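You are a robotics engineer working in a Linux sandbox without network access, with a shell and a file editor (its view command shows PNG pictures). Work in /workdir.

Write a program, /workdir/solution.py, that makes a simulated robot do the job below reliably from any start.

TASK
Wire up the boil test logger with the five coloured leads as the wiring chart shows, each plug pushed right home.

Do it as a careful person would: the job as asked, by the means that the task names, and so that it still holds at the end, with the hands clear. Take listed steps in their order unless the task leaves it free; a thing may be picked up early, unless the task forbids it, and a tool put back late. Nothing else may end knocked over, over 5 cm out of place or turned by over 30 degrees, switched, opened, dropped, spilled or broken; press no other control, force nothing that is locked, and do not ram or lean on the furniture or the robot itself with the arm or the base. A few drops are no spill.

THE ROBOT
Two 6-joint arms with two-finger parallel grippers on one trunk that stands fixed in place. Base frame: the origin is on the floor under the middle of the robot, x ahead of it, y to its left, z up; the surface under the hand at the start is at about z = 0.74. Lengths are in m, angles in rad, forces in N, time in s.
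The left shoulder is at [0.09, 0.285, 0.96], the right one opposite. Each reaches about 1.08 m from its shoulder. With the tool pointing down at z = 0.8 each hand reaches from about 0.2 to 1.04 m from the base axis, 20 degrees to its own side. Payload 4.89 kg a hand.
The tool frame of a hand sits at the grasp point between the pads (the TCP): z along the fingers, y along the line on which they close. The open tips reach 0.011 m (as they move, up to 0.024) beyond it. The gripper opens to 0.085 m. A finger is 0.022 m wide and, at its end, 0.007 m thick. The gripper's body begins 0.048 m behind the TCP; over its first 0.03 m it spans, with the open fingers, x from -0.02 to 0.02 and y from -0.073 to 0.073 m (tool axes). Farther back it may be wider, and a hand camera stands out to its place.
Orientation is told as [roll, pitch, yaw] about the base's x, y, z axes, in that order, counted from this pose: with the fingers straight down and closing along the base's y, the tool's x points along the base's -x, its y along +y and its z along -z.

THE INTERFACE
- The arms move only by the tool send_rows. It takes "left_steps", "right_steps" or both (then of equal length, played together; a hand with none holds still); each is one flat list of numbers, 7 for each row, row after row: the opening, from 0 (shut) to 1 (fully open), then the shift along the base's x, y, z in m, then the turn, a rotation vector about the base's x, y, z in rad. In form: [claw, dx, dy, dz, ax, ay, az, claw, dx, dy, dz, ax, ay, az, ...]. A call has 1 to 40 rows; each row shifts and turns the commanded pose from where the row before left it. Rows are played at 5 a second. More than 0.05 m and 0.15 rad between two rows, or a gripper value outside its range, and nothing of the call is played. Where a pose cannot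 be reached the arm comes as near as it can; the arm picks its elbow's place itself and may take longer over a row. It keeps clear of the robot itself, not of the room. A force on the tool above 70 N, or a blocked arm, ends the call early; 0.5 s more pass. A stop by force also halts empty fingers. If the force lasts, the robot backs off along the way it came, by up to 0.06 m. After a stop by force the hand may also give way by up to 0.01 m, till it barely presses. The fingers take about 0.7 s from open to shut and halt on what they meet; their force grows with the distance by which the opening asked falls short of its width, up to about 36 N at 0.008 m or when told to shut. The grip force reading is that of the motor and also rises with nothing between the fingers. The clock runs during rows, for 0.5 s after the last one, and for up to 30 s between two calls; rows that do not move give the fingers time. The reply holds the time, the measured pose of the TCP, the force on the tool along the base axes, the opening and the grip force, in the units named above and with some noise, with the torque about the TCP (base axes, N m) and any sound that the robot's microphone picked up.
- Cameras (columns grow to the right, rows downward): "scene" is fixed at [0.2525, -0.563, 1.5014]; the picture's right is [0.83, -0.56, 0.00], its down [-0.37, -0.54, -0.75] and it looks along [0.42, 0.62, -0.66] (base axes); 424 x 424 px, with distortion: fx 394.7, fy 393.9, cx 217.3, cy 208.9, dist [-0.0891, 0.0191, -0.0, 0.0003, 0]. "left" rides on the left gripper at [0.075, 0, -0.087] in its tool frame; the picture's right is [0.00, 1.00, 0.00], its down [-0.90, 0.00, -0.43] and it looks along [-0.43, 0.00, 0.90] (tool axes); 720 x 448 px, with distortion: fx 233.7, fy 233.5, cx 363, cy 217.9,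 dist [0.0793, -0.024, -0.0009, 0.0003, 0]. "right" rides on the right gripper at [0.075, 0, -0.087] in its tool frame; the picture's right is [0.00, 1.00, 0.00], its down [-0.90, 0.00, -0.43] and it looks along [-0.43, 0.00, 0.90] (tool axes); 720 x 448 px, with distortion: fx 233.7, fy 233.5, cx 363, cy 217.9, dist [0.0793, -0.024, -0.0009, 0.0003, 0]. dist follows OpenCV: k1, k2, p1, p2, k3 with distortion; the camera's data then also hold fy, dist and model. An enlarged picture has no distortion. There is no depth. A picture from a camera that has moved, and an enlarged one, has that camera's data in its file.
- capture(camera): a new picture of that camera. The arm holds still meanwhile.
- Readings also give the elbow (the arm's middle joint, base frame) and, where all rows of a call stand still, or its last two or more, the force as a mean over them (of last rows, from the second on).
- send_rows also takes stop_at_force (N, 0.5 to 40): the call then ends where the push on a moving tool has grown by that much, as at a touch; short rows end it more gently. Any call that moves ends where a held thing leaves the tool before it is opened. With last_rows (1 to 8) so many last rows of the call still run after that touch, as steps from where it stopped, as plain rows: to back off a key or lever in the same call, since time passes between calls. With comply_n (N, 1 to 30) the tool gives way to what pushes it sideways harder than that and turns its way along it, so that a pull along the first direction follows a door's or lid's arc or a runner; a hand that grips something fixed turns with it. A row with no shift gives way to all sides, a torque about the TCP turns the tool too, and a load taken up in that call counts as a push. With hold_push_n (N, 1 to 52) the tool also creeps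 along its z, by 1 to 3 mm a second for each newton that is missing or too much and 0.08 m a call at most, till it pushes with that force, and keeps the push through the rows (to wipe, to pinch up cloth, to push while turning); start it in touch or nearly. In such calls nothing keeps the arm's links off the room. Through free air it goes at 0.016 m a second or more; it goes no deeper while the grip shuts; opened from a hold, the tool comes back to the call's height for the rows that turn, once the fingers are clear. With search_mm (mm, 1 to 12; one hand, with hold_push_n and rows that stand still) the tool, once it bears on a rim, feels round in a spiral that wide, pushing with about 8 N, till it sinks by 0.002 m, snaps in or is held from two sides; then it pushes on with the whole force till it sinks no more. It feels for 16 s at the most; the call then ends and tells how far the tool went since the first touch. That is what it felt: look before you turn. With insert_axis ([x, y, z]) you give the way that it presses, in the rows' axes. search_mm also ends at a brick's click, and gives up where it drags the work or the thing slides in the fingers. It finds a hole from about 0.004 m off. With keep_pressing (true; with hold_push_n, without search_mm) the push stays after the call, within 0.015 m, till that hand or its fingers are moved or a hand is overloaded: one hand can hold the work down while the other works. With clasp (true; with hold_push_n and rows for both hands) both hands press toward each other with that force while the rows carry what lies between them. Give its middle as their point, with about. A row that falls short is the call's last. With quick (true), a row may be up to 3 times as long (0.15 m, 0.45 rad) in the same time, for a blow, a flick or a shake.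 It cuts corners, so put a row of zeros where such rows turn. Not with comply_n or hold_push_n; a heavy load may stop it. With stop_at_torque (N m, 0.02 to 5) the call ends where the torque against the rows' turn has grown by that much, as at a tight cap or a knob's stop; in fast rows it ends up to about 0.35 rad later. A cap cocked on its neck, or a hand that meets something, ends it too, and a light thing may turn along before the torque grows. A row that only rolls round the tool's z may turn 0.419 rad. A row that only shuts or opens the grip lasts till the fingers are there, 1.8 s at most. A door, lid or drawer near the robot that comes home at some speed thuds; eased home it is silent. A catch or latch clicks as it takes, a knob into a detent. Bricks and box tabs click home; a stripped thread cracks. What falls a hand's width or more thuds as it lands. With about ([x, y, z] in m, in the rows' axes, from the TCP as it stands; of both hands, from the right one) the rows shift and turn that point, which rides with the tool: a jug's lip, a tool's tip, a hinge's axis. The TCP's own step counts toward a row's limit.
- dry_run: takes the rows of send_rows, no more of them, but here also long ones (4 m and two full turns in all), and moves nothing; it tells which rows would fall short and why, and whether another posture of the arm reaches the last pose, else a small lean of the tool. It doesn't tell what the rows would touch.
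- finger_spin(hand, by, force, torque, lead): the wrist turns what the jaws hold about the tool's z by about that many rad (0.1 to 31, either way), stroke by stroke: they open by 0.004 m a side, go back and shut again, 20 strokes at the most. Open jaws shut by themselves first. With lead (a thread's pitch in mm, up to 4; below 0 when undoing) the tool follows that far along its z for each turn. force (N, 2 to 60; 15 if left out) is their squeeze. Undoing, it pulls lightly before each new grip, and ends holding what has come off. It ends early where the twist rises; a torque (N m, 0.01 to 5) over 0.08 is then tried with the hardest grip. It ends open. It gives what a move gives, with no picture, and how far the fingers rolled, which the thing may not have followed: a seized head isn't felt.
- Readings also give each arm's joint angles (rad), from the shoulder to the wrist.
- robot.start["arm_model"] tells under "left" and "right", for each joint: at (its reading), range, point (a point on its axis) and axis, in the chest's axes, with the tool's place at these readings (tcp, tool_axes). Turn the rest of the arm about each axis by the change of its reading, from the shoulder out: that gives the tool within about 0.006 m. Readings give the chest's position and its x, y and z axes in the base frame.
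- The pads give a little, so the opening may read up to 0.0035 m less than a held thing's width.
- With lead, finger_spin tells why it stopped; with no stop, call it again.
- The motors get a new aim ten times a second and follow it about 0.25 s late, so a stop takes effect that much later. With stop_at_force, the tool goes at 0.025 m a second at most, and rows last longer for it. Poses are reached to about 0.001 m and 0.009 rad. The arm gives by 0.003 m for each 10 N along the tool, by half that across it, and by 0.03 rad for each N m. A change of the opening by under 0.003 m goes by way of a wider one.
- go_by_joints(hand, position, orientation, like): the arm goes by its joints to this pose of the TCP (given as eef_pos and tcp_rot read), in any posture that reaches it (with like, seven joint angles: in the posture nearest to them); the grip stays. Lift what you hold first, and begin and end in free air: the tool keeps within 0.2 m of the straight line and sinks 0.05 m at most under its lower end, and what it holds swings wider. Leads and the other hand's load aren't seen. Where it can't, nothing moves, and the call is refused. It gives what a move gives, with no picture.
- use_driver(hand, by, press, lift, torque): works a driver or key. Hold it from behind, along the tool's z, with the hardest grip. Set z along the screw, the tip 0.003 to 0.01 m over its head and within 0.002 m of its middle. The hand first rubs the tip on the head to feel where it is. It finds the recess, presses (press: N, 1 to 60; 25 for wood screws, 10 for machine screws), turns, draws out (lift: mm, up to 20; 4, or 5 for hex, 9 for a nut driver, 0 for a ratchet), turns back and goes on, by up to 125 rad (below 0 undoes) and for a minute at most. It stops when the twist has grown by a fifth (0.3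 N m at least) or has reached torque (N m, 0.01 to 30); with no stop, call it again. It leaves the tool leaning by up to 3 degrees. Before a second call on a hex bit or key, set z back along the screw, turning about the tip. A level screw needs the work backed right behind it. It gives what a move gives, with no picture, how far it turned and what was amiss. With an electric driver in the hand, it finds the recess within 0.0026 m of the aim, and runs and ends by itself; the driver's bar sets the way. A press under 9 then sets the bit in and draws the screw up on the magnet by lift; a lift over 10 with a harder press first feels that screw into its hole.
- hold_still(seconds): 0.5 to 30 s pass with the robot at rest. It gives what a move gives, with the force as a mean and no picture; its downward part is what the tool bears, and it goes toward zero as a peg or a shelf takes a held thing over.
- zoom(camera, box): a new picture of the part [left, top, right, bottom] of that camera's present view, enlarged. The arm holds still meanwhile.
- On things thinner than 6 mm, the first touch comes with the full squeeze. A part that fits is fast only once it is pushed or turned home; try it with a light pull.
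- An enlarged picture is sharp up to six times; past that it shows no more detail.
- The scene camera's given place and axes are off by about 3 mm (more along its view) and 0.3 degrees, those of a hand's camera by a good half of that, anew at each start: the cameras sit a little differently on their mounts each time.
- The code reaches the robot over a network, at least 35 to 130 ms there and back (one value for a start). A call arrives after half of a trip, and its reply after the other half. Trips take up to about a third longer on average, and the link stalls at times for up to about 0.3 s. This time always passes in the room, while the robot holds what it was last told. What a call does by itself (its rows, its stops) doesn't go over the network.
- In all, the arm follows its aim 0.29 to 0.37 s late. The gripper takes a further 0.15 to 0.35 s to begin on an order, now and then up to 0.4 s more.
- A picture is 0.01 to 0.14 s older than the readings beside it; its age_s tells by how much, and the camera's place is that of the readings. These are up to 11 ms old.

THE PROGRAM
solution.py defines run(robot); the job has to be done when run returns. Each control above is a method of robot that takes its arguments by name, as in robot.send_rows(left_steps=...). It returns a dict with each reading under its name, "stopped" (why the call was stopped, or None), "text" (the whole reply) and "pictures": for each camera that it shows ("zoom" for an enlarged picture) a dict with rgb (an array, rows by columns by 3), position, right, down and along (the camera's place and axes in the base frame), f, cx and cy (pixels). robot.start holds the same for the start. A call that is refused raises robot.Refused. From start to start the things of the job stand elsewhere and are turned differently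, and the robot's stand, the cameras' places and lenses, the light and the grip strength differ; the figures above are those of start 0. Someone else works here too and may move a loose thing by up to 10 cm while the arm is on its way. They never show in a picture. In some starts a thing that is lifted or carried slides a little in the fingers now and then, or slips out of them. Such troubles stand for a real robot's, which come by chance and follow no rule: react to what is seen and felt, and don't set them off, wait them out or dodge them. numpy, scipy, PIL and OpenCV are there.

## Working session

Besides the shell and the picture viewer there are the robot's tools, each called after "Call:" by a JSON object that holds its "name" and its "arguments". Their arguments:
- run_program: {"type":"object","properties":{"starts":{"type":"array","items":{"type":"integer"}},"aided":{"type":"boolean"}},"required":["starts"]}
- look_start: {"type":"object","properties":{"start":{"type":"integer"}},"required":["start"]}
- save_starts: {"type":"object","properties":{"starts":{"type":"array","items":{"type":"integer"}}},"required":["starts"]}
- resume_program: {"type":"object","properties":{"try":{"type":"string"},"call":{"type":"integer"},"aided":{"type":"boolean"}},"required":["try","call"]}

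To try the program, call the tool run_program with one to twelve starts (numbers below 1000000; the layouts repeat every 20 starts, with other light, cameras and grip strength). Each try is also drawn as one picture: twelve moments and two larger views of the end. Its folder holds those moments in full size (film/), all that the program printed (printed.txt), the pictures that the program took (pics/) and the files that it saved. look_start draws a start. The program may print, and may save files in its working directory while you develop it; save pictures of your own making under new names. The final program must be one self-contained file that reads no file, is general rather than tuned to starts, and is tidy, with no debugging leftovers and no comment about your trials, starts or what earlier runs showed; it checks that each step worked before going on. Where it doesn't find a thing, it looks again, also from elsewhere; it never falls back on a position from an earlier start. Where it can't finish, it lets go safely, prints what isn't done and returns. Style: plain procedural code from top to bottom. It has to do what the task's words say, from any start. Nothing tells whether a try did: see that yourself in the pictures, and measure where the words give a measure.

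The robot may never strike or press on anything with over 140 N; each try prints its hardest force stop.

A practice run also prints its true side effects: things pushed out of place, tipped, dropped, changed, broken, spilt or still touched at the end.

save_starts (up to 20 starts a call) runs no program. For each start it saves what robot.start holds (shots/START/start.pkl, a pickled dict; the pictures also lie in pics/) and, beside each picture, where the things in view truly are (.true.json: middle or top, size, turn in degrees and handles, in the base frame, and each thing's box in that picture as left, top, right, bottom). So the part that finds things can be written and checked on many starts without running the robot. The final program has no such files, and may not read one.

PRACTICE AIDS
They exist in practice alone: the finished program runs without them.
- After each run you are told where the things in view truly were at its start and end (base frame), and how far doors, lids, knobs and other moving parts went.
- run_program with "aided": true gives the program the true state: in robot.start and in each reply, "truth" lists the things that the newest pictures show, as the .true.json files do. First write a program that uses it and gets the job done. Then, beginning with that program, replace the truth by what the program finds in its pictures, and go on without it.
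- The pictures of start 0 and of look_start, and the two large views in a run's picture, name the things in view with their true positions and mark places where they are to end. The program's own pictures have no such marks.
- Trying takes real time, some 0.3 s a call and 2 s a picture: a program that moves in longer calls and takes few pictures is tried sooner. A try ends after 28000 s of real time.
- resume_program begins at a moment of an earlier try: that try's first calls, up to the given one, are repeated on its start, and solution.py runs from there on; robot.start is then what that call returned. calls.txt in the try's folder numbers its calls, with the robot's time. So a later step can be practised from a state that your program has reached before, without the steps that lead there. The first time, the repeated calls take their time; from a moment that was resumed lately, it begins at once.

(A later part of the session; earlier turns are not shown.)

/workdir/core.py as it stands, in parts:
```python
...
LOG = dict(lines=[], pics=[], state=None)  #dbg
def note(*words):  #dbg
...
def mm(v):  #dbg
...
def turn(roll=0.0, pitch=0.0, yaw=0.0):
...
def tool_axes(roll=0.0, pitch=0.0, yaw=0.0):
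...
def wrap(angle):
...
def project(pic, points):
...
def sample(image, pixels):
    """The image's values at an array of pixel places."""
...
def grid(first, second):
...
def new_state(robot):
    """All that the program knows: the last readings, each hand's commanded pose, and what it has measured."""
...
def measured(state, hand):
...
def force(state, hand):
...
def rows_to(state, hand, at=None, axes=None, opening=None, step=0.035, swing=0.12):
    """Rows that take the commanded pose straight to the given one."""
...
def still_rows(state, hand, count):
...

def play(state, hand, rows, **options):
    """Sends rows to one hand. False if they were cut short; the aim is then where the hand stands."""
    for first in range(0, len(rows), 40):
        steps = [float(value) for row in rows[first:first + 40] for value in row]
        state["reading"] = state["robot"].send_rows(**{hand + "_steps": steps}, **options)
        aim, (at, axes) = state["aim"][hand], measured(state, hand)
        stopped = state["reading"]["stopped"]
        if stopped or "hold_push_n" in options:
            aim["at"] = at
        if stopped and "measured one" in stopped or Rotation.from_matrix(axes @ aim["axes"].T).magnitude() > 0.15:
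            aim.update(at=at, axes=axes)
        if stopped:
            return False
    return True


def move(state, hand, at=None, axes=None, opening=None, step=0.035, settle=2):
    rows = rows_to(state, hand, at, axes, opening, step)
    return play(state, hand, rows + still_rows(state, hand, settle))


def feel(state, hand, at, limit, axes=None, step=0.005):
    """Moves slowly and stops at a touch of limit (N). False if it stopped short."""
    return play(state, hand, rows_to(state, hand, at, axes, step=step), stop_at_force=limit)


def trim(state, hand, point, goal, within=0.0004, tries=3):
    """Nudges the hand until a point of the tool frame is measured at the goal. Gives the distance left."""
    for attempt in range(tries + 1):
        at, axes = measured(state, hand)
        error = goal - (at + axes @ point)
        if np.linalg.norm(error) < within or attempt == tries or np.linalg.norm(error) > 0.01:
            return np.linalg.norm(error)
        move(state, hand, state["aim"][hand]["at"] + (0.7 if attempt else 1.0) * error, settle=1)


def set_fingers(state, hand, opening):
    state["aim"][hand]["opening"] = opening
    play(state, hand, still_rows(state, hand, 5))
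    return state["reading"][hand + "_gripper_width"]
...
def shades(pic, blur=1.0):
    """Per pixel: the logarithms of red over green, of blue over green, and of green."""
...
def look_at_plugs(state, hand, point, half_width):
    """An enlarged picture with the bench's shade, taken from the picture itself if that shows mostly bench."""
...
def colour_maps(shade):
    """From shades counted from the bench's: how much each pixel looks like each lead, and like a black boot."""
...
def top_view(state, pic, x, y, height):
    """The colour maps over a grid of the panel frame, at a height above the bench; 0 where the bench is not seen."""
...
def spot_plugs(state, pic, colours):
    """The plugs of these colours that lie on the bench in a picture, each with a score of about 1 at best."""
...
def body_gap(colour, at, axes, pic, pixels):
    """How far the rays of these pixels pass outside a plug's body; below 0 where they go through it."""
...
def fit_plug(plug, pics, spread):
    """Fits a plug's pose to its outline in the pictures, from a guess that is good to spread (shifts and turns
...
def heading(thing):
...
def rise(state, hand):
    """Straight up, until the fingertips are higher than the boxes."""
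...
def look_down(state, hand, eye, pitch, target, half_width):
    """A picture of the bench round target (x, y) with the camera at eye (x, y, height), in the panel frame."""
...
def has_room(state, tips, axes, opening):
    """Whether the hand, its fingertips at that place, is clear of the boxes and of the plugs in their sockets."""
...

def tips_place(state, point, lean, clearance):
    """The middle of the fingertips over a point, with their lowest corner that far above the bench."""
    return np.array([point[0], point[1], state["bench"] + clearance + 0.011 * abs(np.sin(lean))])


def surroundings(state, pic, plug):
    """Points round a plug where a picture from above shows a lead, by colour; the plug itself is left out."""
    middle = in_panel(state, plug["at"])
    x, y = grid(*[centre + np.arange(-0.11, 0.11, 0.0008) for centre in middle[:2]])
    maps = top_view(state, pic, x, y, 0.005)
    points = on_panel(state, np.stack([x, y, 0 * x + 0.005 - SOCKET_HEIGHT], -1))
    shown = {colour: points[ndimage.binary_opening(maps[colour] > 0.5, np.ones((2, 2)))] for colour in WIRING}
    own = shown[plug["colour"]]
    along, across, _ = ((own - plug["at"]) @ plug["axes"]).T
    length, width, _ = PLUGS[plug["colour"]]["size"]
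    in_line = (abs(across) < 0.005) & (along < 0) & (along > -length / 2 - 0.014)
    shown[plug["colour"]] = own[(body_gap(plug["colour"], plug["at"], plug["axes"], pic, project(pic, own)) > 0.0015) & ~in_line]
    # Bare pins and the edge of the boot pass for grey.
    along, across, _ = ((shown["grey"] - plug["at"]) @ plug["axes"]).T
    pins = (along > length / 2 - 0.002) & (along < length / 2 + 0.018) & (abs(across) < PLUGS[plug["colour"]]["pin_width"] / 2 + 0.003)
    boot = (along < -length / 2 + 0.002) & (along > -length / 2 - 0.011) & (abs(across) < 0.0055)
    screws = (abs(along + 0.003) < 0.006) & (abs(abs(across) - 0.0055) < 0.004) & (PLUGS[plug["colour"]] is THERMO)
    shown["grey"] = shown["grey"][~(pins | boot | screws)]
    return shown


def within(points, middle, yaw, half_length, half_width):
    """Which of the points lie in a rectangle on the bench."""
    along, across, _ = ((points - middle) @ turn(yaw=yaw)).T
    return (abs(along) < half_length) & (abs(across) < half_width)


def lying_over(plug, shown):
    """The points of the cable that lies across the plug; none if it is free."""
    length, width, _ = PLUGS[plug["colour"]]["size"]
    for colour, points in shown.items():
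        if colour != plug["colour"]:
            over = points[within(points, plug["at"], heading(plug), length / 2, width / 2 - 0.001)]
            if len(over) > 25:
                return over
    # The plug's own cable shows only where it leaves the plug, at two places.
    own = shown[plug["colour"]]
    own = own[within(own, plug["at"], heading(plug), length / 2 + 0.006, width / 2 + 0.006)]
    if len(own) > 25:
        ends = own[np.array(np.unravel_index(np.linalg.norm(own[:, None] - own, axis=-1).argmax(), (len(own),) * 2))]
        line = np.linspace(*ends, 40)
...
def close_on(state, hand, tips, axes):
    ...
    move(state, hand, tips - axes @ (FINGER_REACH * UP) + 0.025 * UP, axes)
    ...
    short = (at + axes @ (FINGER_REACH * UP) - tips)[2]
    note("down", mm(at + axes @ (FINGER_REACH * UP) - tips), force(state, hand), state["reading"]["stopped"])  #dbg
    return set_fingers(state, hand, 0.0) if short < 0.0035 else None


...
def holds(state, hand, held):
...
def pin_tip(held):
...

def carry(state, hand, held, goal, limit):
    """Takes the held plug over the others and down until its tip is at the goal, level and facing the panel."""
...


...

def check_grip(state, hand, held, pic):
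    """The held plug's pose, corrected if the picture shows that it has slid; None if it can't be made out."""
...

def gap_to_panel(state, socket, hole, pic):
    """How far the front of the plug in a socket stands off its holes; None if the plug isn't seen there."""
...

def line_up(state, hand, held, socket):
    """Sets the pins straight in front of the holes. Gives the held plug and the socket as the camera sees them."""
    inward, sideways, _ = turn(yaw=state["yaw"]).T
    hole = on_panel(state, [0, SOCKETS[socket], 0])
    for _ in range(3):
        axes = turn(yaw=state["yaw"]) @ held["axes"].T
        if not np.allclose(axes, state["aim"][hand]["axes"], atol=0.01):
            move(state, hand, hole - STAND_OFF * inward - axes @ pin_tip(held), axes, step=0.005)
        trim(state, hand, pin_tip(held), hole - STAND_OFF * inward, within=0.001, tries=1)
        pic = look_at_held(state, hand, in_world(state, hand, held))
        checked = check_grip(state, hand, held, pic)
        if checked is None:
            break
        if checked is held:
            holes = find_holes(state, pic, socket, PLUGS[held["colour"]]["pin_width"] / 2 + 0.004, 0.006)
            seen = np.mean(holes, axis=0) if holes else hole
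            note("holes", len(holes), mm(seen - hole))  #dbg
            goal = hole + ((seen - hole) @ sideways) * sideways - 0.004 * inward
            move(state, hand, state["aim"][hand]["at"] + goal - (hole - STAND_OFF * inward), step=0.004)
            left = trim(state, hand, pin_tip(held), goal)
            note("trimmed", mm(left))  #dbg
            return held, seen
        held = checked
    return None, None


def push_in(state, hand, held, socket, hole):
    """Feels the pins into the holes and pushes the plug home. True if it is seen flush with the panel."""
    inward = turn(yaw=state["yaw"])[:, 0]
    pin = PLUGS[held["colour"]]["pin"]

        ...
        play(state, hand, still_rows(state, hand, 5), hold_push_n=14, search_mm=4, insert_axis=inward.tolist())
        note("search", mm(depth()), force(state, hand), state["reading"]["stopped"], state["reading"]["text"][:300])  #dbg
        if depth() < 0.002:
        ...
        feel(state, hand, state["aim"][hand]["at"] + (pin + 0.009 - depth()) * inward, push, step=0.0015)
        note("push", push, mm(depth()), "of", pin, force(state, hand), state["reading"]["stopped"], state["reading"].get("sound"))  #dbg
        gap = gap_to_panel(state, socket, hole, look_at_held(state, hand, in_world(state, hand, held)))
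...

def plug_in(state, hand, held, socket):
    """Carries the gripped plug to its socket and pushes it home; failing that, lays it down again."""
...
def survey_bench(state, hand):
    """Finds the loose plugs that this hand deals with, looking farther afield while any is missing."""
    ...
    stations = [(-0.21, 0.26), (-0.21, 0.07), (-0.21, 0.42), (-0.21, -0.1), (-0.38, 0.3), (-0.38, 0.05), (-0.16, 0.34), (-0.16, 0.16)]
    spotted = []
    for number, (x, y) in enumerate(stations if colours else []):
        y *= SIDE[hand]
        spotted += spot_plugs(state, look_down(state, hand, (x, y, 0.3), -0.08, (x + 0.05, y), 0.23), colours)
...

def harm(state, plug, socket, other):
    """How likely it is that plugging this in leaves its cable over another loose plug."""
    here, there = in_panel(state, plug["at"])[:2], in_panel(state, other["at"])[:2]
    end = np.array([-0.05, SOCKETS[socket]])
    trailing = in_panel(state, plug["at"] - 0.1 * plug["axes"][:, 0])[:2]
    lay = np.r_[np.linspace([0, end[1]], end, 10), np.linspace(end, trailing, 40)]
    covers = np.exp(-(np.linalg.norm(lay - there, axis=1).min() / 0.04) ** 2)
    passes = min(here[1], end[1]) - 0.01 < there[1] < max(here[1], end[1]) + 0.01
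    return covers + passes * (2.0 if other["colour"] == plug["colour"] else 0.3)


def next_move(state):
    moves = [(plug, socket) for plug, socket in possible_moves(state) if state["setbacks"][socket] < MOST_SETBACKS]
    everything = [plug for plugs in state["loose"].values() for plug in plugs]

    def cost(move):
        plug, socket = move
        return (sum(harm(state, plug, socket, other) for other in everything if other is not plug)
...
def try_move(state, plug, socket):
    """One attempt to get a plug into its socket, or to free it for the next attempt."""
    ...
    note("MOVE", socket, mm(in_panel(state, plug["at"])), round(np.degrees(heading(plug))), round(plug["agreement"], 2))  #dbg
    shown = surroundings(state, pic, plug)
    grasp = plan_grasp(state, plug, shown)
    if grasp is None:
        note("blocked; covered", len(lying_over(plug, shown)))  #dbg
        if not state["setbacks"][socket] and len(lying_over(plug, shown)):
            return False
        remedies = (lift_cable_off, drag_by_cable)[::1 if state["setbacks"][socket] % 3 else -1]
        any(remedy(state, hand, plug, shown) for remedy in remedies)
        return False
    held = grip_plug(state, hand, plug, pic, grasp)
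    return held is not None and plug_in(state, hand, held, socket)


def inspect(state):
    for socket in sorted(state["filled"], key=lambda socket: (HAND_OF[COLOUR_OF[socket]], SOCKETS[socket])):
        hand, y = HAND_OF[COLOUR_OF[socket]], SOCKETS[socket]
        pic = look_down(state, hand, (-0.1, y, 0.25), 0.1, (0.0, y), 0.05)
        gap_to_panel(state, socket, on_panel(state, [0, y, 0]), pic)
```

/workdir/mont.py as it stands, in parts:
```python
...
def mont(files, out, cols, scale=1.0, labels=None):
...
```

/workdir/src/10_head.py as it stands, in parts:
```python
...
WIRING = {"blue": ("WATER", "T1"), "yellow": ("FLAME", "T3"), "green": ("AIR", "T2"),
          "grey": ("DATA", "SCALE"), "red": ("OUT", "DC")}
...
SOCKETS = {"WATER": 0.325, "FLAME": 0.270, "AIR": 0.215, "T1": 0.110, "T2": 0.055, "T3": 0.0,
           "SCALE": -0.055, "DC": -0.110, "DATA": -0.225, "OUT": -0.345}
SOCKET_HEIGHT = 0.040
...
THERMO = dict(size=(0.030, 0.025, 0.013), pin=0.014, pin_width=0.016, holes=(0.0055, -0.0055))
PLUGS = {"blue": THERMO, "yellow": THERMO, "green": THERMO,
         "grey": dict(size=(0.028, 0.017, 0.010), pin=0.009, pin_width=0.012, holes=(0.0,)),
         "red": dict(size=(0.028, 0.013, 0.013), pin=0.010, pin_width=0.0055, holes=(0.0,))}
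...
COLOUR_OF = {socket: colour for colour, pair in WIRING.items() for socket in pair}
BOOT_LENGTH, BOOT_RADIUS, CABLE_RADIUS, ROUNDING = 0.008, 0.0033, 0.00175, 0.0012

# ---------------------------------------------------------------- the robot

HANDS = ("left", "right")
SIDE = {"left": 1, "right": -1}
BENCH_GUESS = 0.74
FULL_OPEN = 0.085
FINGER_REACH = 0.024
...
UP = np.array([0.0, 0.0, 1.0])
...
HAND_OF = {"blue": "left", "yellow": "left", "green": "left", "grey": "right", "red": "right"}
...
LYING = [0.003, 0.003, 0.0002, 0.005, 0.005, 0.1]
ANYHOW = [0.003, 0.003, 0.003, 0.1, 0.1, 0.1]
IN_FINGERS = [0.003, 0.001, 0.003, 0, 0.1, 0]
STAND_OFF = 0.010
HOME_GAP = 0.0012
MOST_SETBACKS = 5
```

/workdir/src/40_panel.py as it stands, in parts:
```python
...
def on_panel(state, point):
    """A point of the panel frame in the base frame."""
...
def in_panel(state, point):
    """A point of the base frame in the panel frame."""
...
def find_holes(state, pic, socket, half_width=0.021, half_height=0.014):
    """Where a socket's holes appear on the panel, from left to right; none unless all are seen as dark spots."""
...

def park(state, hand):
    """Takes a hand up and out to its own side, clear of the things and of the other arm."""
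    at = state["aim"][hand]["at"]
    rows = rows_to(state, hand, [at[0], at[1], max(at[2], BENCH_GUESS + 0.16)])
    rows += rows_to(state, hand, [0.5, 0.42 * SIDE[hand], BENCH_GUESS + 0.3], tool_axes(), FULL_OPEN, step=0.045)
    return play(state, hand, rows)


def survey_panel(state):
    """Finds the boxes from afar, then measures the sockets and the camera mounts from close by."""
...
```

View /workdir/v/a.png

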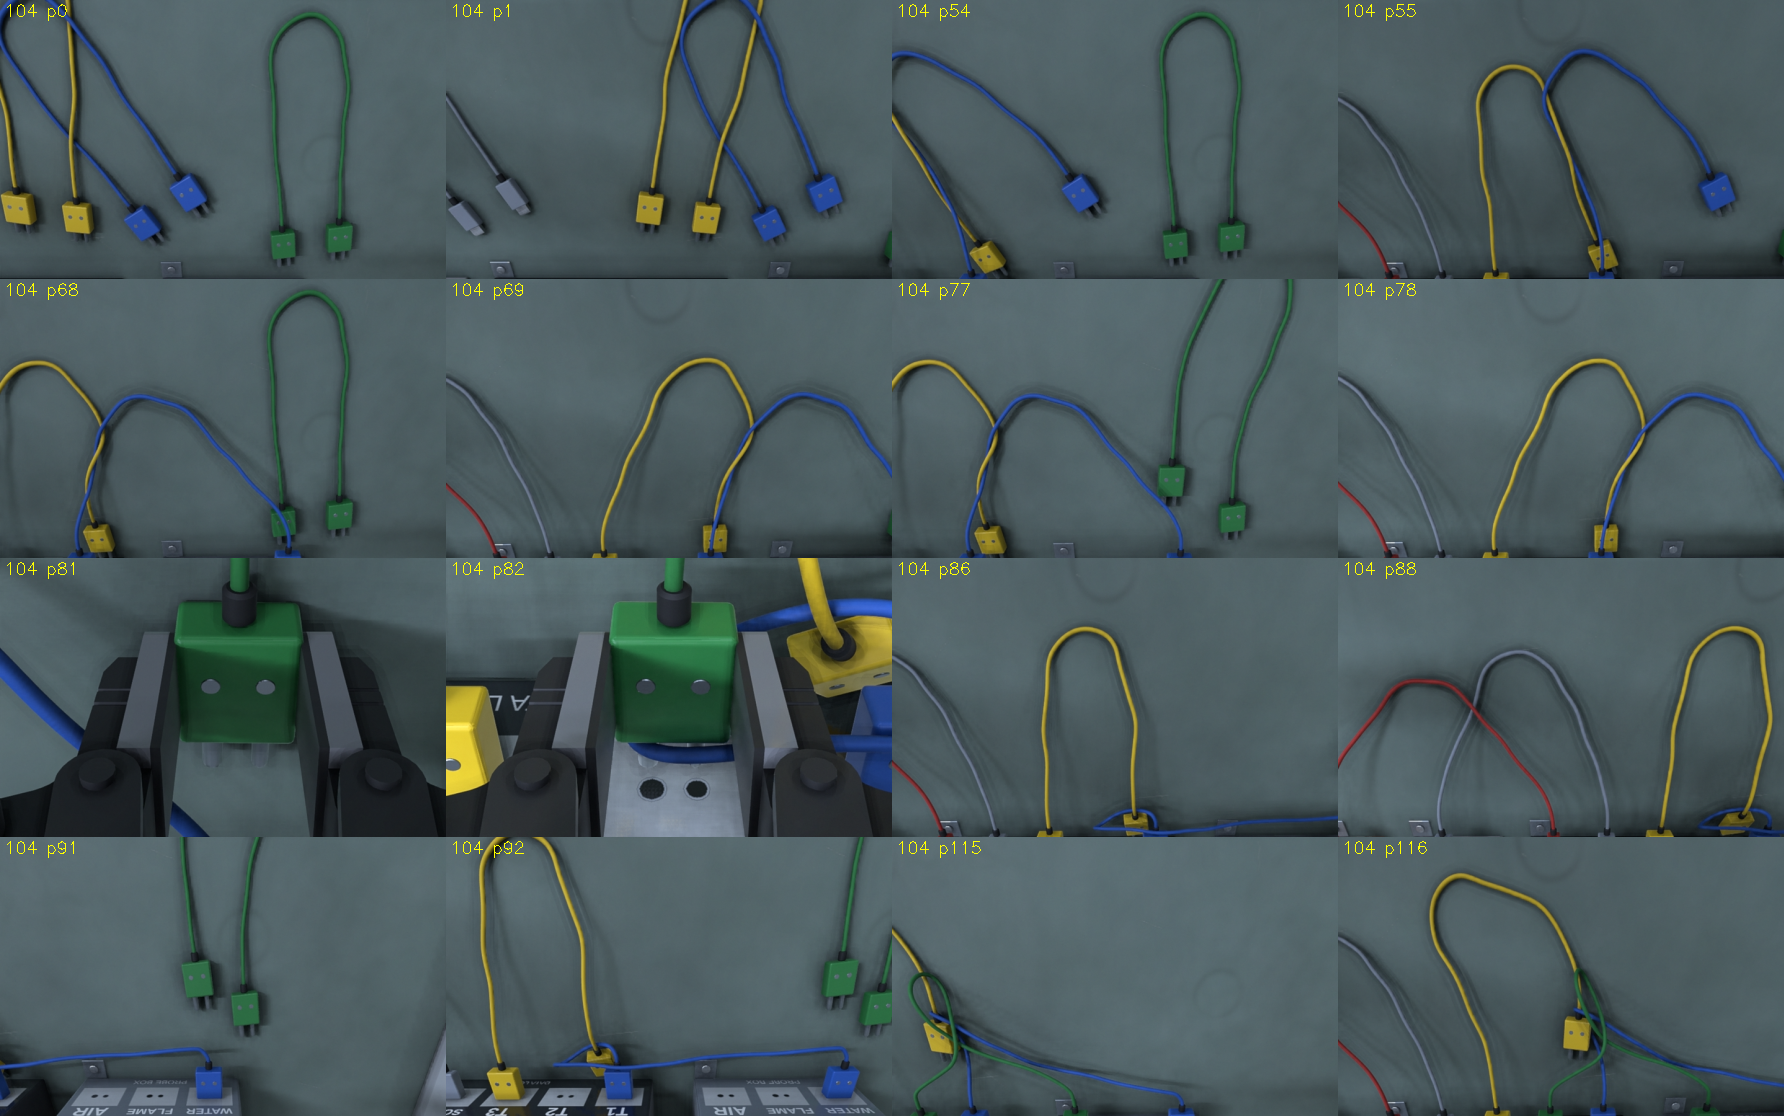

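```bash
cd /workdir && python3 - <<'EOF'
s=open('src/30_arm.py').read()
a=s.index('def play'); b=s.index('def trim(')
s=s[:a]+'''def play(state, hand, rows, **options):
    """Sends rows to one hand. False if they were cut short; the aim is then where the hand stands."""
    aim = state["aim"][hand]
    for first in range(0, len(rows), 40):
        steps = [float(value) for row in rows[first:first + 40] for value in row]
        state["reading"] = state["robot"].send_rows(**{hand + "_steps": steps}, **options)
        head = state["reading"]["text"].split("time_s")[0].strip()  #dbg
        if head and "as much as was asked" not in head and head not in LOG.setdefault("heads", set()):  #dbg
            LOG["heads"].add(head); note("TEXT", head.replace("\\n", " ")[:300])  #dbg
        if state["reading"]["stopped"]:
            aim["at"], axes = measured(state, hand)
            if np.any(np.array(rows)[:, 4:]) or "hold_push_n" in options:
                aim["axes"] = axes
            return False
    return True


def move(state, hand, at=None, axes=None, opening=None, step=0.035, settle=2):
    """Goes straight to a pose, and once more if the hand isn't measured there. False if it didn't get there."""
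    aim = state["aim"][hand]
    at, axes = aim["at"] if at is None else at, aim["axes"] if axes is None else axes
    for _ in range(2):
        if not play(state, hand, rows_to(state, hand, at, axes, opening, step) + still_rows(state, hand, settle)):
            return False
        now_at, now_axes = measured(state, hand)
        if np.linalg.norm(now_at - at) < 0.006 and Rotation.from_matrix(now_axes @ axes.T).magnitude() < 0.02:
            return True
        note("off", mm(now_at - at), Rotation.from_matrix(now_axes @ axes.T).as_rotvec().round(3), at.round(3))  #dbg
        aim.update(at=now_at, axes=now_axes)
    return False


def feel(state, hand, at, limit, axes=None, step=0.005):
    """Moves slowly and stops at a touch of limit (N). False if it stopped short."""
    return play(state, hand, rows_to(state, hand, at, axes, step=step), stop_at_force=limit)


'''+s[b:]
s=s.replace('''        move(state, hand, state["aim"][hand]["at"] + (0.7 if attempt else 1.0) * error, settle=1)''','''        play(state, hand, rows_to(state, hand, state["aim"][hand]["at"] + (0.7 if attempt else 0.9) * error) + still_rows(state, hand, 1))''')
s=s.replace("    at, axes = aim[\"at\"] if at is None else at, aim","    at, axes = aim[\"at\"] if at is None else np.asarray(at, float), aim")
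open('src/30_arm.py','w').write(s)

s=open('src/40_panel.py').read()
a=s.index('def park'); b=s.index('def survey_panel')
s=s[:a]+'''def park(state, hand):
    """Takes a hand up and out to its own side, clear of the things and of the other arm."""
    at = state["aim"][hand]["at"]
    play(state, hand, rows_to(state, hand, [at[0], at[1], max(at[2], BENCH_GUESS + 0.16)]))
    move(state, hand, [0.5, 0.42 * SIDE[hand], BENCH_GUESS + 0.3], tool_axes(), FULL_OPEN, settle=3)


'''+s[b:]
open('src/40_panel.py','w').write(s)

s=open('src/60_grasp.py').read()
a=s.index('def tips_place')
s=s[:a]+'''def surroundings(state, pic, plug):
    """Points round a plug where a picture from above shows leads: "all", "foreign" ones, and other plugs ("solid")."""
    middle = in_panel(state, plug["at"])
    x, y = grid(*[centre + np.arange(-0.11, 0.11, 0.0008) for centre in middle[:2]])
    maps = top_view(state, pic, x, y, middle[2] + SOCKET_HEIGHT)
    points = on_panel(state, np.stack([x, y, 0 * x + middle[2]], -1))
    kind = PLUGS[plug["colour"]]
    local = (points - plug["at"]) @ plug["axes"]
    ahead, behind, across = local[..., 0] - kind["size"][0] / 2, -local[..., 0] - kind["size"][0] / 2, abs(local[..., 1])
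    body = body_gap(plug["colour"], plug["at"], plug["axes"], pic, project(pic, points)) < 0.0015
    # Bare pins, screws and the edge of the boot pass for grey.
    maps["grey"][((ahead > -0.002) & (ahead < kind["pin"] + 0.004) & (across < kind["pin_width"] / 2 + 0.003))
                 | ((behind > -0.002) & (behind < BOOT_LENGTH + 0.003) & (across < 0.0055)) | (body & (kind is THERMO))] = 0
    own_cable = (maps[plug["colour"]] > 0.5) & ~body
    maps[plug["colour"]][body | ((behind > 0) & (behind < 0.016) & (across < 0.005))] = 0
    masks = {colour: ndimage.binary_opening(maps[colour] > 0.5, np.ones((2, 2))) for colour in WIRING}
    return dict(all=points[np.any(list(masks.values()), axis=0)], own=points[own_cable],
                foreign=points[np.any([mask for colour, mask in masks.items() if colour != plug["colour"]], axis=0)],
                solid=points[np.any([ndimage.binary_opening(mask, np.ones((12, 12))) for mask in masks.values()], axis=0)])


def count_within(points, middle, yaw, half_length, half_width):
    """How many of the points lie in a rectangle, seen from above."""
    along, across, _ = ((points - middle) @ turn(yaw=yaw)).T
    return int(((abs(along) < half_length) & (abs(across) < half_width)).sum())


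def way_in(state, grasp, cables):
    """The nearest place, as a shift from the grasp, where the shut fingertips can come down between the cables."""
    shifts = np.array([[x, y, 0] for x in np.arange(-0.036, 0.037, 0.003) for y in np.arange(-0.036, 0.037, 0.003)])
    shifts = shifts[np.argsort(np.linalg.norm(shifts, axis=1))] @ turn(yaw=grasp["yaw"]).T
    cables = cables[np.linalg.norm(cables - grasp["point"], axis=1) < 0.075]
    return next((shift for shift in shifts
                 if count_within(cables, grasp["point"] + shift, grasp["yaw"], 0.0145, 0.011) < 5
                 and has_room(state, *fingertips(grasp, grasp["parting"], shift), 0.0)), None)


def fingertips(grasp, height=None, shift=0.0):
    """The middle of the fingertips, with their lowest corner at the height, and the tool's axes."""
    height = grasp["height"] if height is None else height
    place = np.r_[grasp["point"][:2], height + 0.011 * abs(np.sin(grasp["lean"]))]
    return place + shift, tool_axes(0, -grasp["lean"], grasp["yaw"])


def plan_grasp(state, plug, shown):
    """How to take the plug by its sides so that it can be pushed home; None if there is no way as it lies."""
    _, width, height = PLUGS[plug["colour"]]["size"]
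    yaw, opening, bottom = heading(plug), width + 0.008, plug["at"][2] - height / 2
    if abs(wrap(yaw - state["yaw"])) > 2.0:
        return None
    crowded = count_within(shown["all"], plug["at"], yaw, 0.019, opening / 2 + 0.012) > 8
    for back, lean in itertools.product((0.002, 0.005), (0.15, 0.25) if crowded else (0.25, 0.4)):
        grasp = dict(point=plug["at"] - back * turn(yaw=yaw)[:, 0], yaw=yaw, lean=lean, opening=opening, entry=None,
                     height=bottom + (0.004 if crowded else 0.0012), parting=bottom + height + 0.0008)
        if count_within(shown["solid"], grasp["point"], yaw, 0.013, opening / 2 + 0.011) > 5:
            continue
        if crowded:
            grasp["entry"] = way_in(state, grasp, shown["all"])
        if has_room(state, *fingertips(grasp), opening) and (not crowded or grasp["entry"] is not None):
            note("grasp", lean, back, "crowded" if crowded else "", None if grasp["entry"] is None else mm(grasp["entry"] @ turn(yaw=yaw)))  #dbg
            return grasp
    return None


def hover(state, hand, grasp):
    """From above the boxes to 45 mm over the place where the fingertips are to come down."""
    parting = grasp["entry"] is not None
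    tips, axes = fingertips(grasp, shift=grasp["entry"] if parting else 0.0)
    at = tips - axes @ (FINGER_REACH * UP) + 0.045 * UP
    above = [at[0], at[1], max(at[2], state["bench"] + 0.16)]
    return (move(state, hand, above, axes, 0.0 if parting else grasp["opening"], settle=3)
            and move(state, hand, at, step=0.025))


def lower(state, hand, tips, axes):
    """Takes the fingertips gently down to a place. False if something is in the way."""
    def error():
        at, now_axes = measured(state, hand)
        return tips - (at + now_axes @ (FINGER_REACH * UP))

    if not feel(state, hand, state["aim"][hand]["at"] + error() + 0.004 * UP, 5, axes) and error()[2] < -0.005:
        note("blocked above", mm(error()))  #dbg
        return False
    feel(state, hand, state["aim"][hand]["at"] + error() + 0.001 * UP, 5, step=0.002)
    left = trim(state, hand, FINGER_REACH * UP, tips, within=0.0006, tries=2)
    note("down", mm(-error()), force(state, hand))  #dbg
    return left < 0.002 and force(state, hand)[2] < 12


def close_on(state, hand, grasp):
    """From the hover: parts the cables if need be, lowers the fingers and shuts them. Gives the width held, or None."""
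    if grasp["entry"] is not None:
        entry = grasp["entry"]
        tips, axes = fingertips(grasp, grasp["parting"], entry)
        if not lower(state, hand, tips, axes):
            return None
        if entry.any():
            at = state["aim"][hand]["at"] - entry
            beyond = -0.005 * entry / np.linalg.norm(entry) * has_room(state, tips - entry - 0.005 * entry / np.linalg.norm(entry), axes, 0.0)
            if not (feel(state, hand, at + beyond, 5) and feel(state, hand, at, 5)):
                return None
        set_fingers(state, hand, grasp["opening"])
    else:
        tips, axes = fingertips(grasp, shift=0.022 * UP)
        move(state, hand, tips - axes @ (FINGER_REACH * UP), axes)
        trim(state, hand, FINGER_REACH * UP, tips, within=0.001, tries=1)
    return set_fingers(state, hand, 0.0) if lower(state, hand, *fingertips(grasp)) else None


def let_go(state, hand, opening):
    set_fingers(state, hand, opening)
    rise(state, hand)


def in_world(state, hand, held):
    at, axes = measured(state, hand)
    return dict(held, at=at + axes @ held["at"], axes=axes @ held["axes"])


def in_tool(state, hand, plug):
    at, axes = measured(state, hand)
    return dict(plug, at=(plug["at"] - at) @ axes, axes=axes.T @ plug["axes"])


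def look_at_held(state, hand, plug):
    return look_at_plugs(state, hand, plug["at"] + 0.008 * plug["axes"][:, 0], 0.05)


def cable_over(plug, pic, rear, front, colours):
    """Whether a cable of one of the colours shows on the plug's top, between two distances from its middle."""
    _, width, height = PLUGS[plug["colour"]]["size"]
    along, across = grid(np.linspace(rear, front, 20), np.linspace(-width / 2, width / 2, 20))
    points = plug["at"] + np.stack([along, across, 0 * along + height / 2], -1) @ plug["axes"].T
    maps = colour_maps(sample(shades(pic, 2.0), project(pic, points)) - pic["bench"])
    share = max((maps[colour] > 0.9).mean() for colour in colours if colour != "grey")
    note("cable share", round(share, 2))  if share else 0  #dbg
    return share > 0.06


def grip_plug(state, hand, plug, grasp):
    """Takes a plug by its sides where it lies. Gives its pose in the tool frame; None if that failed."""
    colour = plug["colour"]
    if not hover(state, hand, grasp):
        return None
    seen = fit_plug(plug, [look_at_plugs(state, hand, plug["at"], 0.05)], LYING)
    note("hover", mm((seen["at"] - plug["at"]) @ plug["axes"]), round(wrap(heading(seen) - heading(plug)), 3), round(seen["agreement"], 2))  #dbg
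    if seen["agreement"] < 0.4 or np.linalg.norm(seen["at"] - plug["at"]) > 0.006:
        return None
    grasp = dict(grasp, point=grasp["point"] + seen["at"] - plug["at"], yaw=heading(seen))
    width = close_on(state, hand, grasp)
    note("width", width, force(state, hand))  #dbg
    if width is not None and abs(width - PLUGS[colour]["size"][1]) < 0.0013:
        sides = measured(state, hand)[1][:, 1]
        ahead = np.cross(sides, UP) / np.linalg.norm(np.cross(sides, UP))
        plug = dict(seen, axes=np.stack([ahead, sides, np.cross(ahead, sides)], -1))
        pic = look_at_held(state, hand, plug)
        seen = fit_plug(plug, [pic], [0.003, 0.002, 0.0001, 0, 0, 0])
        outline = fit_plug(seen, [pic], IN_FINGERS)
        note("gripped", mm((seen["at"] - plug["at"]) @ plug["axes"]), round(seen["agreement"], 2), "free", mm((outline["at"] - seen["at"]) @ plug["axes"]), Rotation.from_matrix(plug["axes"].T @ outline["axes"]).as_rotvec().round(3)[1], round(outline["agreement"], 2))  #dbg
        if outline["agreement"] > 0.5 and not cable_over(seen, pic, -0.004, 0.006, set(WIRING) - {colour}):
            return dict(in_tool(state, hand, seen), outline=in_tool(state, hand, outline))
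    set_fingers(state, hand, grasp["opening"])
    return None


def away_from_cables(grasp):
    """A sideways shift toward where the fingers came in between the cables."""
    across = turn(yaw=grasp["yaw"])[:, 1]
    return across * (0.0 if grasp["entry"] is None else np.clip(3 * grasp["entry"] @ across, -0.02, 0.02))


def cable_stretches(plug, own):
    """Places along a plug's cable, from its boot on, each with the direction toward the plug."""
    yaw = heading(plug)
    point = plug["at"] - (PLUGS[plug["colour"]]["size"][0] / 2 + 0.015) * turn(yaw=yaw)[:, 0]
    for _ in range(12):
        yield point, yaw
        point = point - 0.006 * turn(yaw=yaw)[:, 0]
        local = (own - point) @ turn(yaw=yaw)
        local = local[(abs(local[:, 0]) < 0.009) & (abs(local[:, 1]) < 0.005)]
        if len(local) > 30 and np.ptp(local[:, 0]) > 0.008:
            slope, offset = np.polyfit(local[:, 0], local[:, 1], 1)
            point, yaw = point + offset * turn(yaw=yaw)[:, 1], yaw + np.arctan(slope)


def drag_by_cable(state, hand, plug, shown):
    """Draws a plug out backward by its own cable and turns it toward the panel. False if there is no room for that."""
    inward = turn(yaw=state["yaw"])[:, 0]
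    for (point, yaw), lean in itertools.product(cable_stretches(plug, shown["own"]), (0.0, 0.15)):
        swing = np.clip(wrap(state["yaw"] - yaw), -1.6, 1.6)
        ahead = turn(yaw=yaw + swing / 2)[:, 0] if abs(swing) < 1.6 else inward
        at_boot = np.linalg.norm(point - plug["at"]) < 0.038
        grasp = dict(point=point, yaw=state["yaw"] + wrap(2 * (yaw + swing / 2 - state["yaw"])) / 2 - swing / 2, lean=lean,
                     opening=0.013, height=state["bench"] + (0.003 if at_boot and not lean else 0.001), parting=state["bench"] + 0.014)
        grasp["entry"] = way_in(state, grasp, shown["foreign"])
        if grasp["entry"] is None or count_within(shown["solid"], point, yaw, 0.013, 0.017) > 5:
            continue
        shift = away_from_cables(grasp) - 0.055 * ahead
        poses = [fingertips(dict(grasp, yaw=grasp["yaw"] + share * swing), shift=share * shift) for share in (0, 0.5, 1)]
        if all(has_room(state, *pose, grasp["opening"]) for pose in poses):
            break
    else:
        return False
    note("drag", mm(np.linalg.norm(point - plug["at"])), lean, mm(grasp["entry"]), mm(shift), round(swing, 2))  #dbg
    if hover(state, hand, grasp) and close_on(state, hand, grasp) is not None:
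        note("pinched", state["reading"][hand + "_gripper_width"])  #dbg
        for (tips, axes), lift in zip(poses + poses[-1:], (0.004, 0.005, 0.005, 0.002)):
            if not feel(state, hand, tips - axes @ (FINGER_REACH * UP) + lift * UP, 6, axes):
                note("drag stopped", state["reading"]["stopped"])  #dbg
                break
    let_go(state, hand, grasp["opening"])
    return True
'''
open('src/60_grasp.py','w').write(s)

s=open('src/70_insert.py').read()
a=s.index('def carry'); b=s.index('def check_grip')
s=s[:a]+'''def draw_out(state, hand, held, aside):
    """Backs the gripped plug out just above the bench, so that its pins are under no cable or plug when it rises."""
    plug, aim = in_world(state, hand, held), state["aim"][hand]
    shift = aside - 0.03 * plug["axes"][:, 0]
    shift -= max(0.0, in_panel(state, pin_tip(plug) + shift)[0] + 0.06) * turn(yaw=state["yaw"])[:, 0]
    shift *= has_room(state, aim["at"] + shift + aim["axes"] @ (FINGER_REACH * UP), aim["axes"], 0.03)
    rows = rows_to(state, hand, aim["at"] + 0.005 * UP, step=0.005)
    return play(state, hand, rows + rows_to(state, hand, aim["at"] + shift + 0.002 * UP, step=0.01), stop_at_force=SNAG)


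def carry(state, hand, held, goal, limit):
    """Takes the held plug over the others and down until its tip is at the goal, level and facing the panel."""
    tip, axes = pin_tip(held), turn(yaw=state["yaw"]) @ held["axes"].T
    aim = state["aim"][hand]
    start, end = in_panel(state, aim["at"] + aim["axes"] @ tip), in_panel(state, goal)
    # Each leg: the tip's place in the panel frame, the tool's axes.
    legs = [([start[0], start[1], 0.03], aim["axes"]), ([min(end[0], -0.045), end[1], 0.03], axes),
            ([min(end[0], -0.015), end[1], 0.03], axes), ([min(end[0], -0.015), end[1], end[2]], axes), (end, axes)]
    rows = [row for place, leg_axes in legs
            for row in rows_to(state, hand, on_panel(state, place) - leg_axes @ tip, leg_axes, step=0.012)]
    arrived = play(state, hand, rows, stop_at_force=limit)
    note("carry", arrived, state["reading"]["stopped"], state["reading"][hand + "_gripper_width"], force(state, hand))  #dbg
    return arrived and holds(state, hand, held)


def lay_down(state, hand, held, place):
    """Puts the held plug back on the bench near a place, well in front of the panel, and lets go."""
    if holds(state, hand, held):
        x, y, _ = in_panel(state, place)
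        carry(state, hand, held, on_panel(state, [min(x + 0.02, -0.08), y, 0.02 - SOCKET_HEIGHT]), 2 * SNAG)
        above_bench = measured(state, hand)[0][2] - FINGER_REACH - state["bench"]
        feel(state, hand, state["aim"][hand]["at"] - above_bench * UP, 3, step=0.003)
    let_go(state, hand, PLUGS[held["colour"]]["size"][1] + 0.01)


'''+s[b:]
a=s.index('def line_up'); b=s.index('def push_in')
s=s[:a]+'''def line_up(state, hand, held, socket):
    """Sets the pins straight in front of the holes. Gives the held plug and the socket as the camera sees them."""
    kind = PLUGS[held["colour"]]
    inward, sideways, _ = turn(yaw=state["yaw"]).T
    hole = on_panel(state, [0, SOCKETS[socket], 0])
    for _ in range(3):
        axes = turn(yaw=state["yaw"]) @ held["axes"].T
        move(state, hand, hole - STAND_OFF * inward - axes @ pin_tip(held), axes, step=0.005)
        trim(state, hand, pin_tip(held), hole - STAND_OFF * inward, within=0.001, tries=1)
        plug = in_world(state, hand, held)
        pic = look_at_held(state, hand, plug)
        checked = check_grip(state, hand, held, pic) if holds(state, hand, held) else None
        if checked is None:
            break
        if checked is held:
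            if cable_over(plug, pic, kind["size"][0] / 2 + 0.002, kind["size"][0] / 2 + 0.009, WIRING):
                break
            holes = find_holes(state, pic, socket, kind["pin_width"] / 2 + 0.004, 0.006)
            seen = np.mean(holes, axis=0) if holes else hole
            note("holes", len(holes), mm(seen - hole))  #dbg
            goal = hole + ((seen - hole) @ sideways) * sideways - 0.003 * inward
            feel(state, hand, state["aim"][hand]["at"] + goal - pin_tip(plug), 5, step=0.003)
            left = trim(state, hand, pin_tip(held), goal)
            note("trimmed", mm(left), Rotation.from_matrix(in_world(state, hand, held)["axes"]).as_rotvec().round(3))  #dbg
            return held, seen
        held = checked
    return None, None


'''+s[b:]
s=s.replace(''', state["reading"]["stopped"], state["reading"]["text"][:300])''',''', state["reading"]["stopped"])''').replace('''force(state, hand), state["reading"]["stopped"], state["reading"].get("sound"))''','''force(state, hand), bool(state["reading"]["stopped"]))''')
a=s.index('def plug_in')
s=s[:a]+'''def plug_in(state, hand, held, socket, aside):
    """Carries the gripped plug to its socket and pushes it home; failing that, lays it down again."""
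    inward = turn(yaw=state["yaw"])[:, 0]
    taken_from = in_world(state, hand, held)["at"] + aside
    if draw_out(state, hand, held, aside) and carry(state, hand, held, on_panel(state, [-STAND_OFF, SOCKETS[socket], 0]), SNAG):
        lined_up, hole = line_up(state, hand, held, socket)
        if lined_up is not None:
            held = lined_up
            if push_in(state, hand, held, socket, hole):
                let_go(state, hand, PLUGS[held["colour"]]["size"][1] + 0.012)
                return True
        if holds(state, hand, held):
            feel(state, hand, state["aim"][hand]["at"] - 0.03 * inward, 30, step=0.003)
    note("LAY DOWN", state["reading"]["stopped"], state["reading"][hand + "_gripper_width"])  #dbg
    lay_down(state, hand, held, taken_from)
    return False
'''
open('src/70_insert.py','w').write(s)

s=open('src/80_plan.py').read()
a=s.index('def harm'); b=s.index('def next_move')
s=s[:a]+'''def harm(state, plug, socket, other):
    """How badly plugging this in is likely to bury another loose plug, or to twist the lead."""
    colour = plug["colour"]
    here, there = in_panel(state, plug["at"])[:2], in_panel(state, other["at"])[:2]
    ends = [np.array([-0.06, SOCKETS[name]]) for name in WIRING[colour] if name == socket or name in state["filled"]]
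    ends += [in_panel(state, mate["at"] - 0.05 * mate["axes"][:, 0])[:2] for mate in state["loose"][colour] if mate is not plug]
    # The lead will lie in a V from its two ends.
    slack = np.sqrt(max(LEAD_LENGTH ** 2 - np.sum((ends[0] - ends[-1]) ** 2), 0))
    bight = (ends[0] + ends[-1]) / 2 - [slack / 2, 0]
    lay = np.concatenate([np.linspace(end, bight, 40) for end in (ends[:1] if other["colour"] == colour else ends)])
    covers = np.exp(-(np.linalg.norm(lay - there, axis=1).min() / 0.035) ** 2)
    buries = np.exp(-((there[1] - SOCKETS[socket]) / 0.04) ** 2 - (there[0] / 0.1) ** 2)
    passes = min(here[1], SOCKETS[socket]) - 0.01 < there[1] < max(here[1], SOCKETS[socket]) + 0.01
    return covers + 2 * buries + passes * (2.0 if other["colour"] == colour else 0.2)


'''+s[b:]
a=s.index('    shown = surroundings')
s=s[:a]+'''    shown = surroundings(state, pic, plug)
    grasp = plan_grasp(state, plug, shown)
    if grasp is None or (grasp["entry"] is not None and state["setbacks"][socket] % 3 == 2):
        if drag_by_cable(state, hand, plug, shown) or grasp is None:
            note("dragged or blocked")  #dbg
            return False
    held = grip_plug(state, hand, plug, grasp)
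    return held is not None and plug_in(state, hand, held, socket, away_from_cables(grasp))


def reseat(state, socket, gap):
    """Grips a plug that stands off its socket and pushes it home again."""
    colour, axes = COLOUR_OF[socket], turn(yaw=state["yaw"])
    hand, (length, width, height) = HAND_OF[colour], PLUGS[colour]["size"]
    plug = dict(colour=colour, at=on_panel(state, [-gap - length / 2, SOCKETS[socket], 0]), axes=axes)
    grasp = dict(point=plug["at"] - 0.002 * axes[:, 0], yaw=state["yaw"], lean=0.25, opening=width + 0.012, entry=None,
                 height=plug["at"][2] - height / 2)
    held = grip_plug(state, hand, plug, grasp)
    if held is not None:
        push_in(state, hand, held, socket, on_panel(state, [0, SOCKETS[socket], 0]))
    let_go(state, hand, grasp["opening"])


def inspect(state, hand):
    """Looks at this hand's plugs in their sockets and pushes in any that stand off. True if all were home."""
    gaps = {}
    for socket in SOCKETS:
        if socket in state["filled"] and HAND_OF[COLOUR_OF[socket]] == hand:
            pic = look_down(state, hand, (-0.1, SOCKETS[socket], 0.25), 0.1, (0.0, SOCKETS[socket]), 0.05)
            gaps[socket] = gap_to_panel(state, socket, on_panel(state, [0, SOCKETS[socket], 0]), pic)
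    # What most of them show is the camera's own error.
    flush = min(np.percentile([gap for gap in gaps.values() if gap is not None] or [0], 30), 0.0007)
    amiss = {socket: gap for socket, gap in gaps.items() if gap is None or gap > flush + 0.0008}
    for socket, gap in amiss.items():
        note("AMISS", socket, gap)  #dbg
        if gap is None:
            state["filled"].remove(socket)
        else:
            reseat(state, socket, gap)
    return not amiss
'''
open('src/80_plan.py','w').write(s)
s=open('src/10_head.py').read()
s=s.replace('ANYHOW = [0.003, 0.003, 0.003, 0.1, 0.1, 0.1]\n','').replace('MOST_SETBACKS = 5','MOST_SETBACKS = 8\nSNAG = 6').replace('\n# ---------------------------------------------------------------- the robot','LEAD_LENGTH = 0.33\n\n# ---------------------------------------------------------------- the robot')
open('src/10_head.py','w').write(s)
EOF
cat > src/90_run.py <<'EOF'


def wire_up(state):
    for hand in HANDS:
        survey_bench(state, hand)
    while (step := next_move(state)) is not None:
        plug, socket = step
        if try_move(state, plug, socket):
            state["filled"].add(socket)
        else:
            state["setbacks"][socket] += 1
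        survey_bench(state, HAND_OF[plug["colour"]])


def run(robot):
    state = new_state(robot)
    LOG["state"] = state  #dbg
    if not survey_panel(state):
        print("Nothing is wired: the sockets were not found.")
        return
    for _ in range(4):
        wire_up(state)
        if all([inspect(state, hand) for hand in HANDS]):
            break
    park(state, state["working"])
    print("open:", [socket for socket in SOCKETS if socket not in state["filled"]], {k: v for k, v in state["setbacks"].items() if v})
EOF
python3 - <<'EOF'
s=open('/workdir/src/80_plan.py').read()
s=s.replace('''    spotted = []
''','''    spotted = []
    state["loose"].update({colour: [] for colour in WIRING if HAND_OF[colour] == hand})
''')
open('/workdir/src/80_plan.py','w').write(s)
EOF
./build.sh && python3 -m pyflakes solution.py 2>/dev/null; cat > t12.py <<'EOF'
# offline check of grasp planning on a logged top picture: run:p:colour
from core import *
import core,pickle,glob,sys
from mont import mont
core.note=lambda *w: print('   ',*w)
def load(run,i):
    P=pickle.load(open(f'runs/{run}/pics.pkl','rb')); z=sorted(glob.glob(f'runs/{run}/pics/*zoom.png'),key=lambda f:int(f.split('/')[-1].split('_')[0]))
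    p=dict(P[i],rgb=cv2.imread(z[i])[:,:,::-1].copy()); st=dict(origin=p['origin'],yaw=p['yaw'],bench=p['origin'][2]-.04,filled=p['filled'])
    return st,p
if __name__=='__main__':
  ims=[]
  core.hover=lambda *a: False
  core.let_go=lambda *a: None
  for a in sys.argv[1:]:
    run,i,col=a.split(':'); st,p=load(run,int(i)); print(a)
    f=min(spot_plugs(st,p,[col]),key=lambda f:abs(project(p,f['at'])[0]-360)); plug=fit_plug(f,[p],LYING); sh=surroundings(st,p,plug)
    g=plan_grasp(st,plug,sh); im=p['rgb'][:,:,::-1].copy(); drag_by_cable(st,'left',plug,sh)
    for k,c in (('all',(255,255,255)),('solid',(255,0,255))):
        for u in project(p,sh[k][::3]): cv2.circle(im,tuple(u.astype(int).tolist()),0,c,-1)
    if g:
        for s,hw in ((0*UP,g['opening']/2+.007),(g['entry'],.007)):
            if s is not None: cv2.polylines(im,[project(p,g['point']+s+np.array([[-.011,-hw,0],[.011,-hw,0],[.011,hw,0],[-.011,hw,0]])@turn(yaw=g['yaw']).T).astype(np.int32)],True,(0,255,255),1)
    ims.append(im[:,130:590])
  mont(ims,'v/a.png',4,0.9)
EOF
python3 t12.py 010_start107:76:yellow 010_start107:87:yellow 010_start104:56:yellow 010_start104:70:green 010_start104:104:yellow 010_start103:58:green 010_start103:83:blue 010_start107:46:grey
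```

```text
010_start107:76:yellow
    grasp 0.15 0.002 crowded [0.0, 0.0, 0.0]
    drag 30.0 0.0 [0.0, 0.0, 0.0] [-54.9, 3.2, 0.0] 0.12
010_start107:87:yellow
    grasp 0.15 0.002 crowded [6.0, 9.0, 0.0]
    drag 30.0 0.0 [-6.5, -11.7, 0.0] [-55.9, -18.7, 0.0] 0.05
010_start104:56:yellow
    drag 30.0 0.15 [2.1, -12.2, 0.0] [-45.8, -29.6, -0.0] -0.41
010_start104:70:green
    drag 30.0 0.0 [-3.8, 5.5, 0.0] [-57.4, 13.9, 0.0] -0.14
010_start104:104:yellow
    grasp 0.15 0.002 crowded [0.0, 0.0, 0.0]
    drag 30.0 0.0 [-14.2, 7.6, 0.0] [-52.9, 21.0, 0.0] 0.11
010_start103:58:green
    grasp 0.15 0.002 crowded [-15.0, 6.0, 0.0]
    drag 30.0 0.0 [0.0, 0.0, 0.0] [-54.8, 5.2, 0.0] 0.19
010_start103:83:blue
    grasp 0.15 0.002 crowded [6.0, -21.0, 0.0]
    drag 30.0 0.0 [-19.8, 18.1, 0.0] [-61.3, 8.6, 0.0] -0.37
010_start107:46:grey
    grasp 0.25 0.002  None
    drag 29.0 0.0 [0.0, 0.0, 0.0] [-54.6, 6.4, 0.0] 0.23
```

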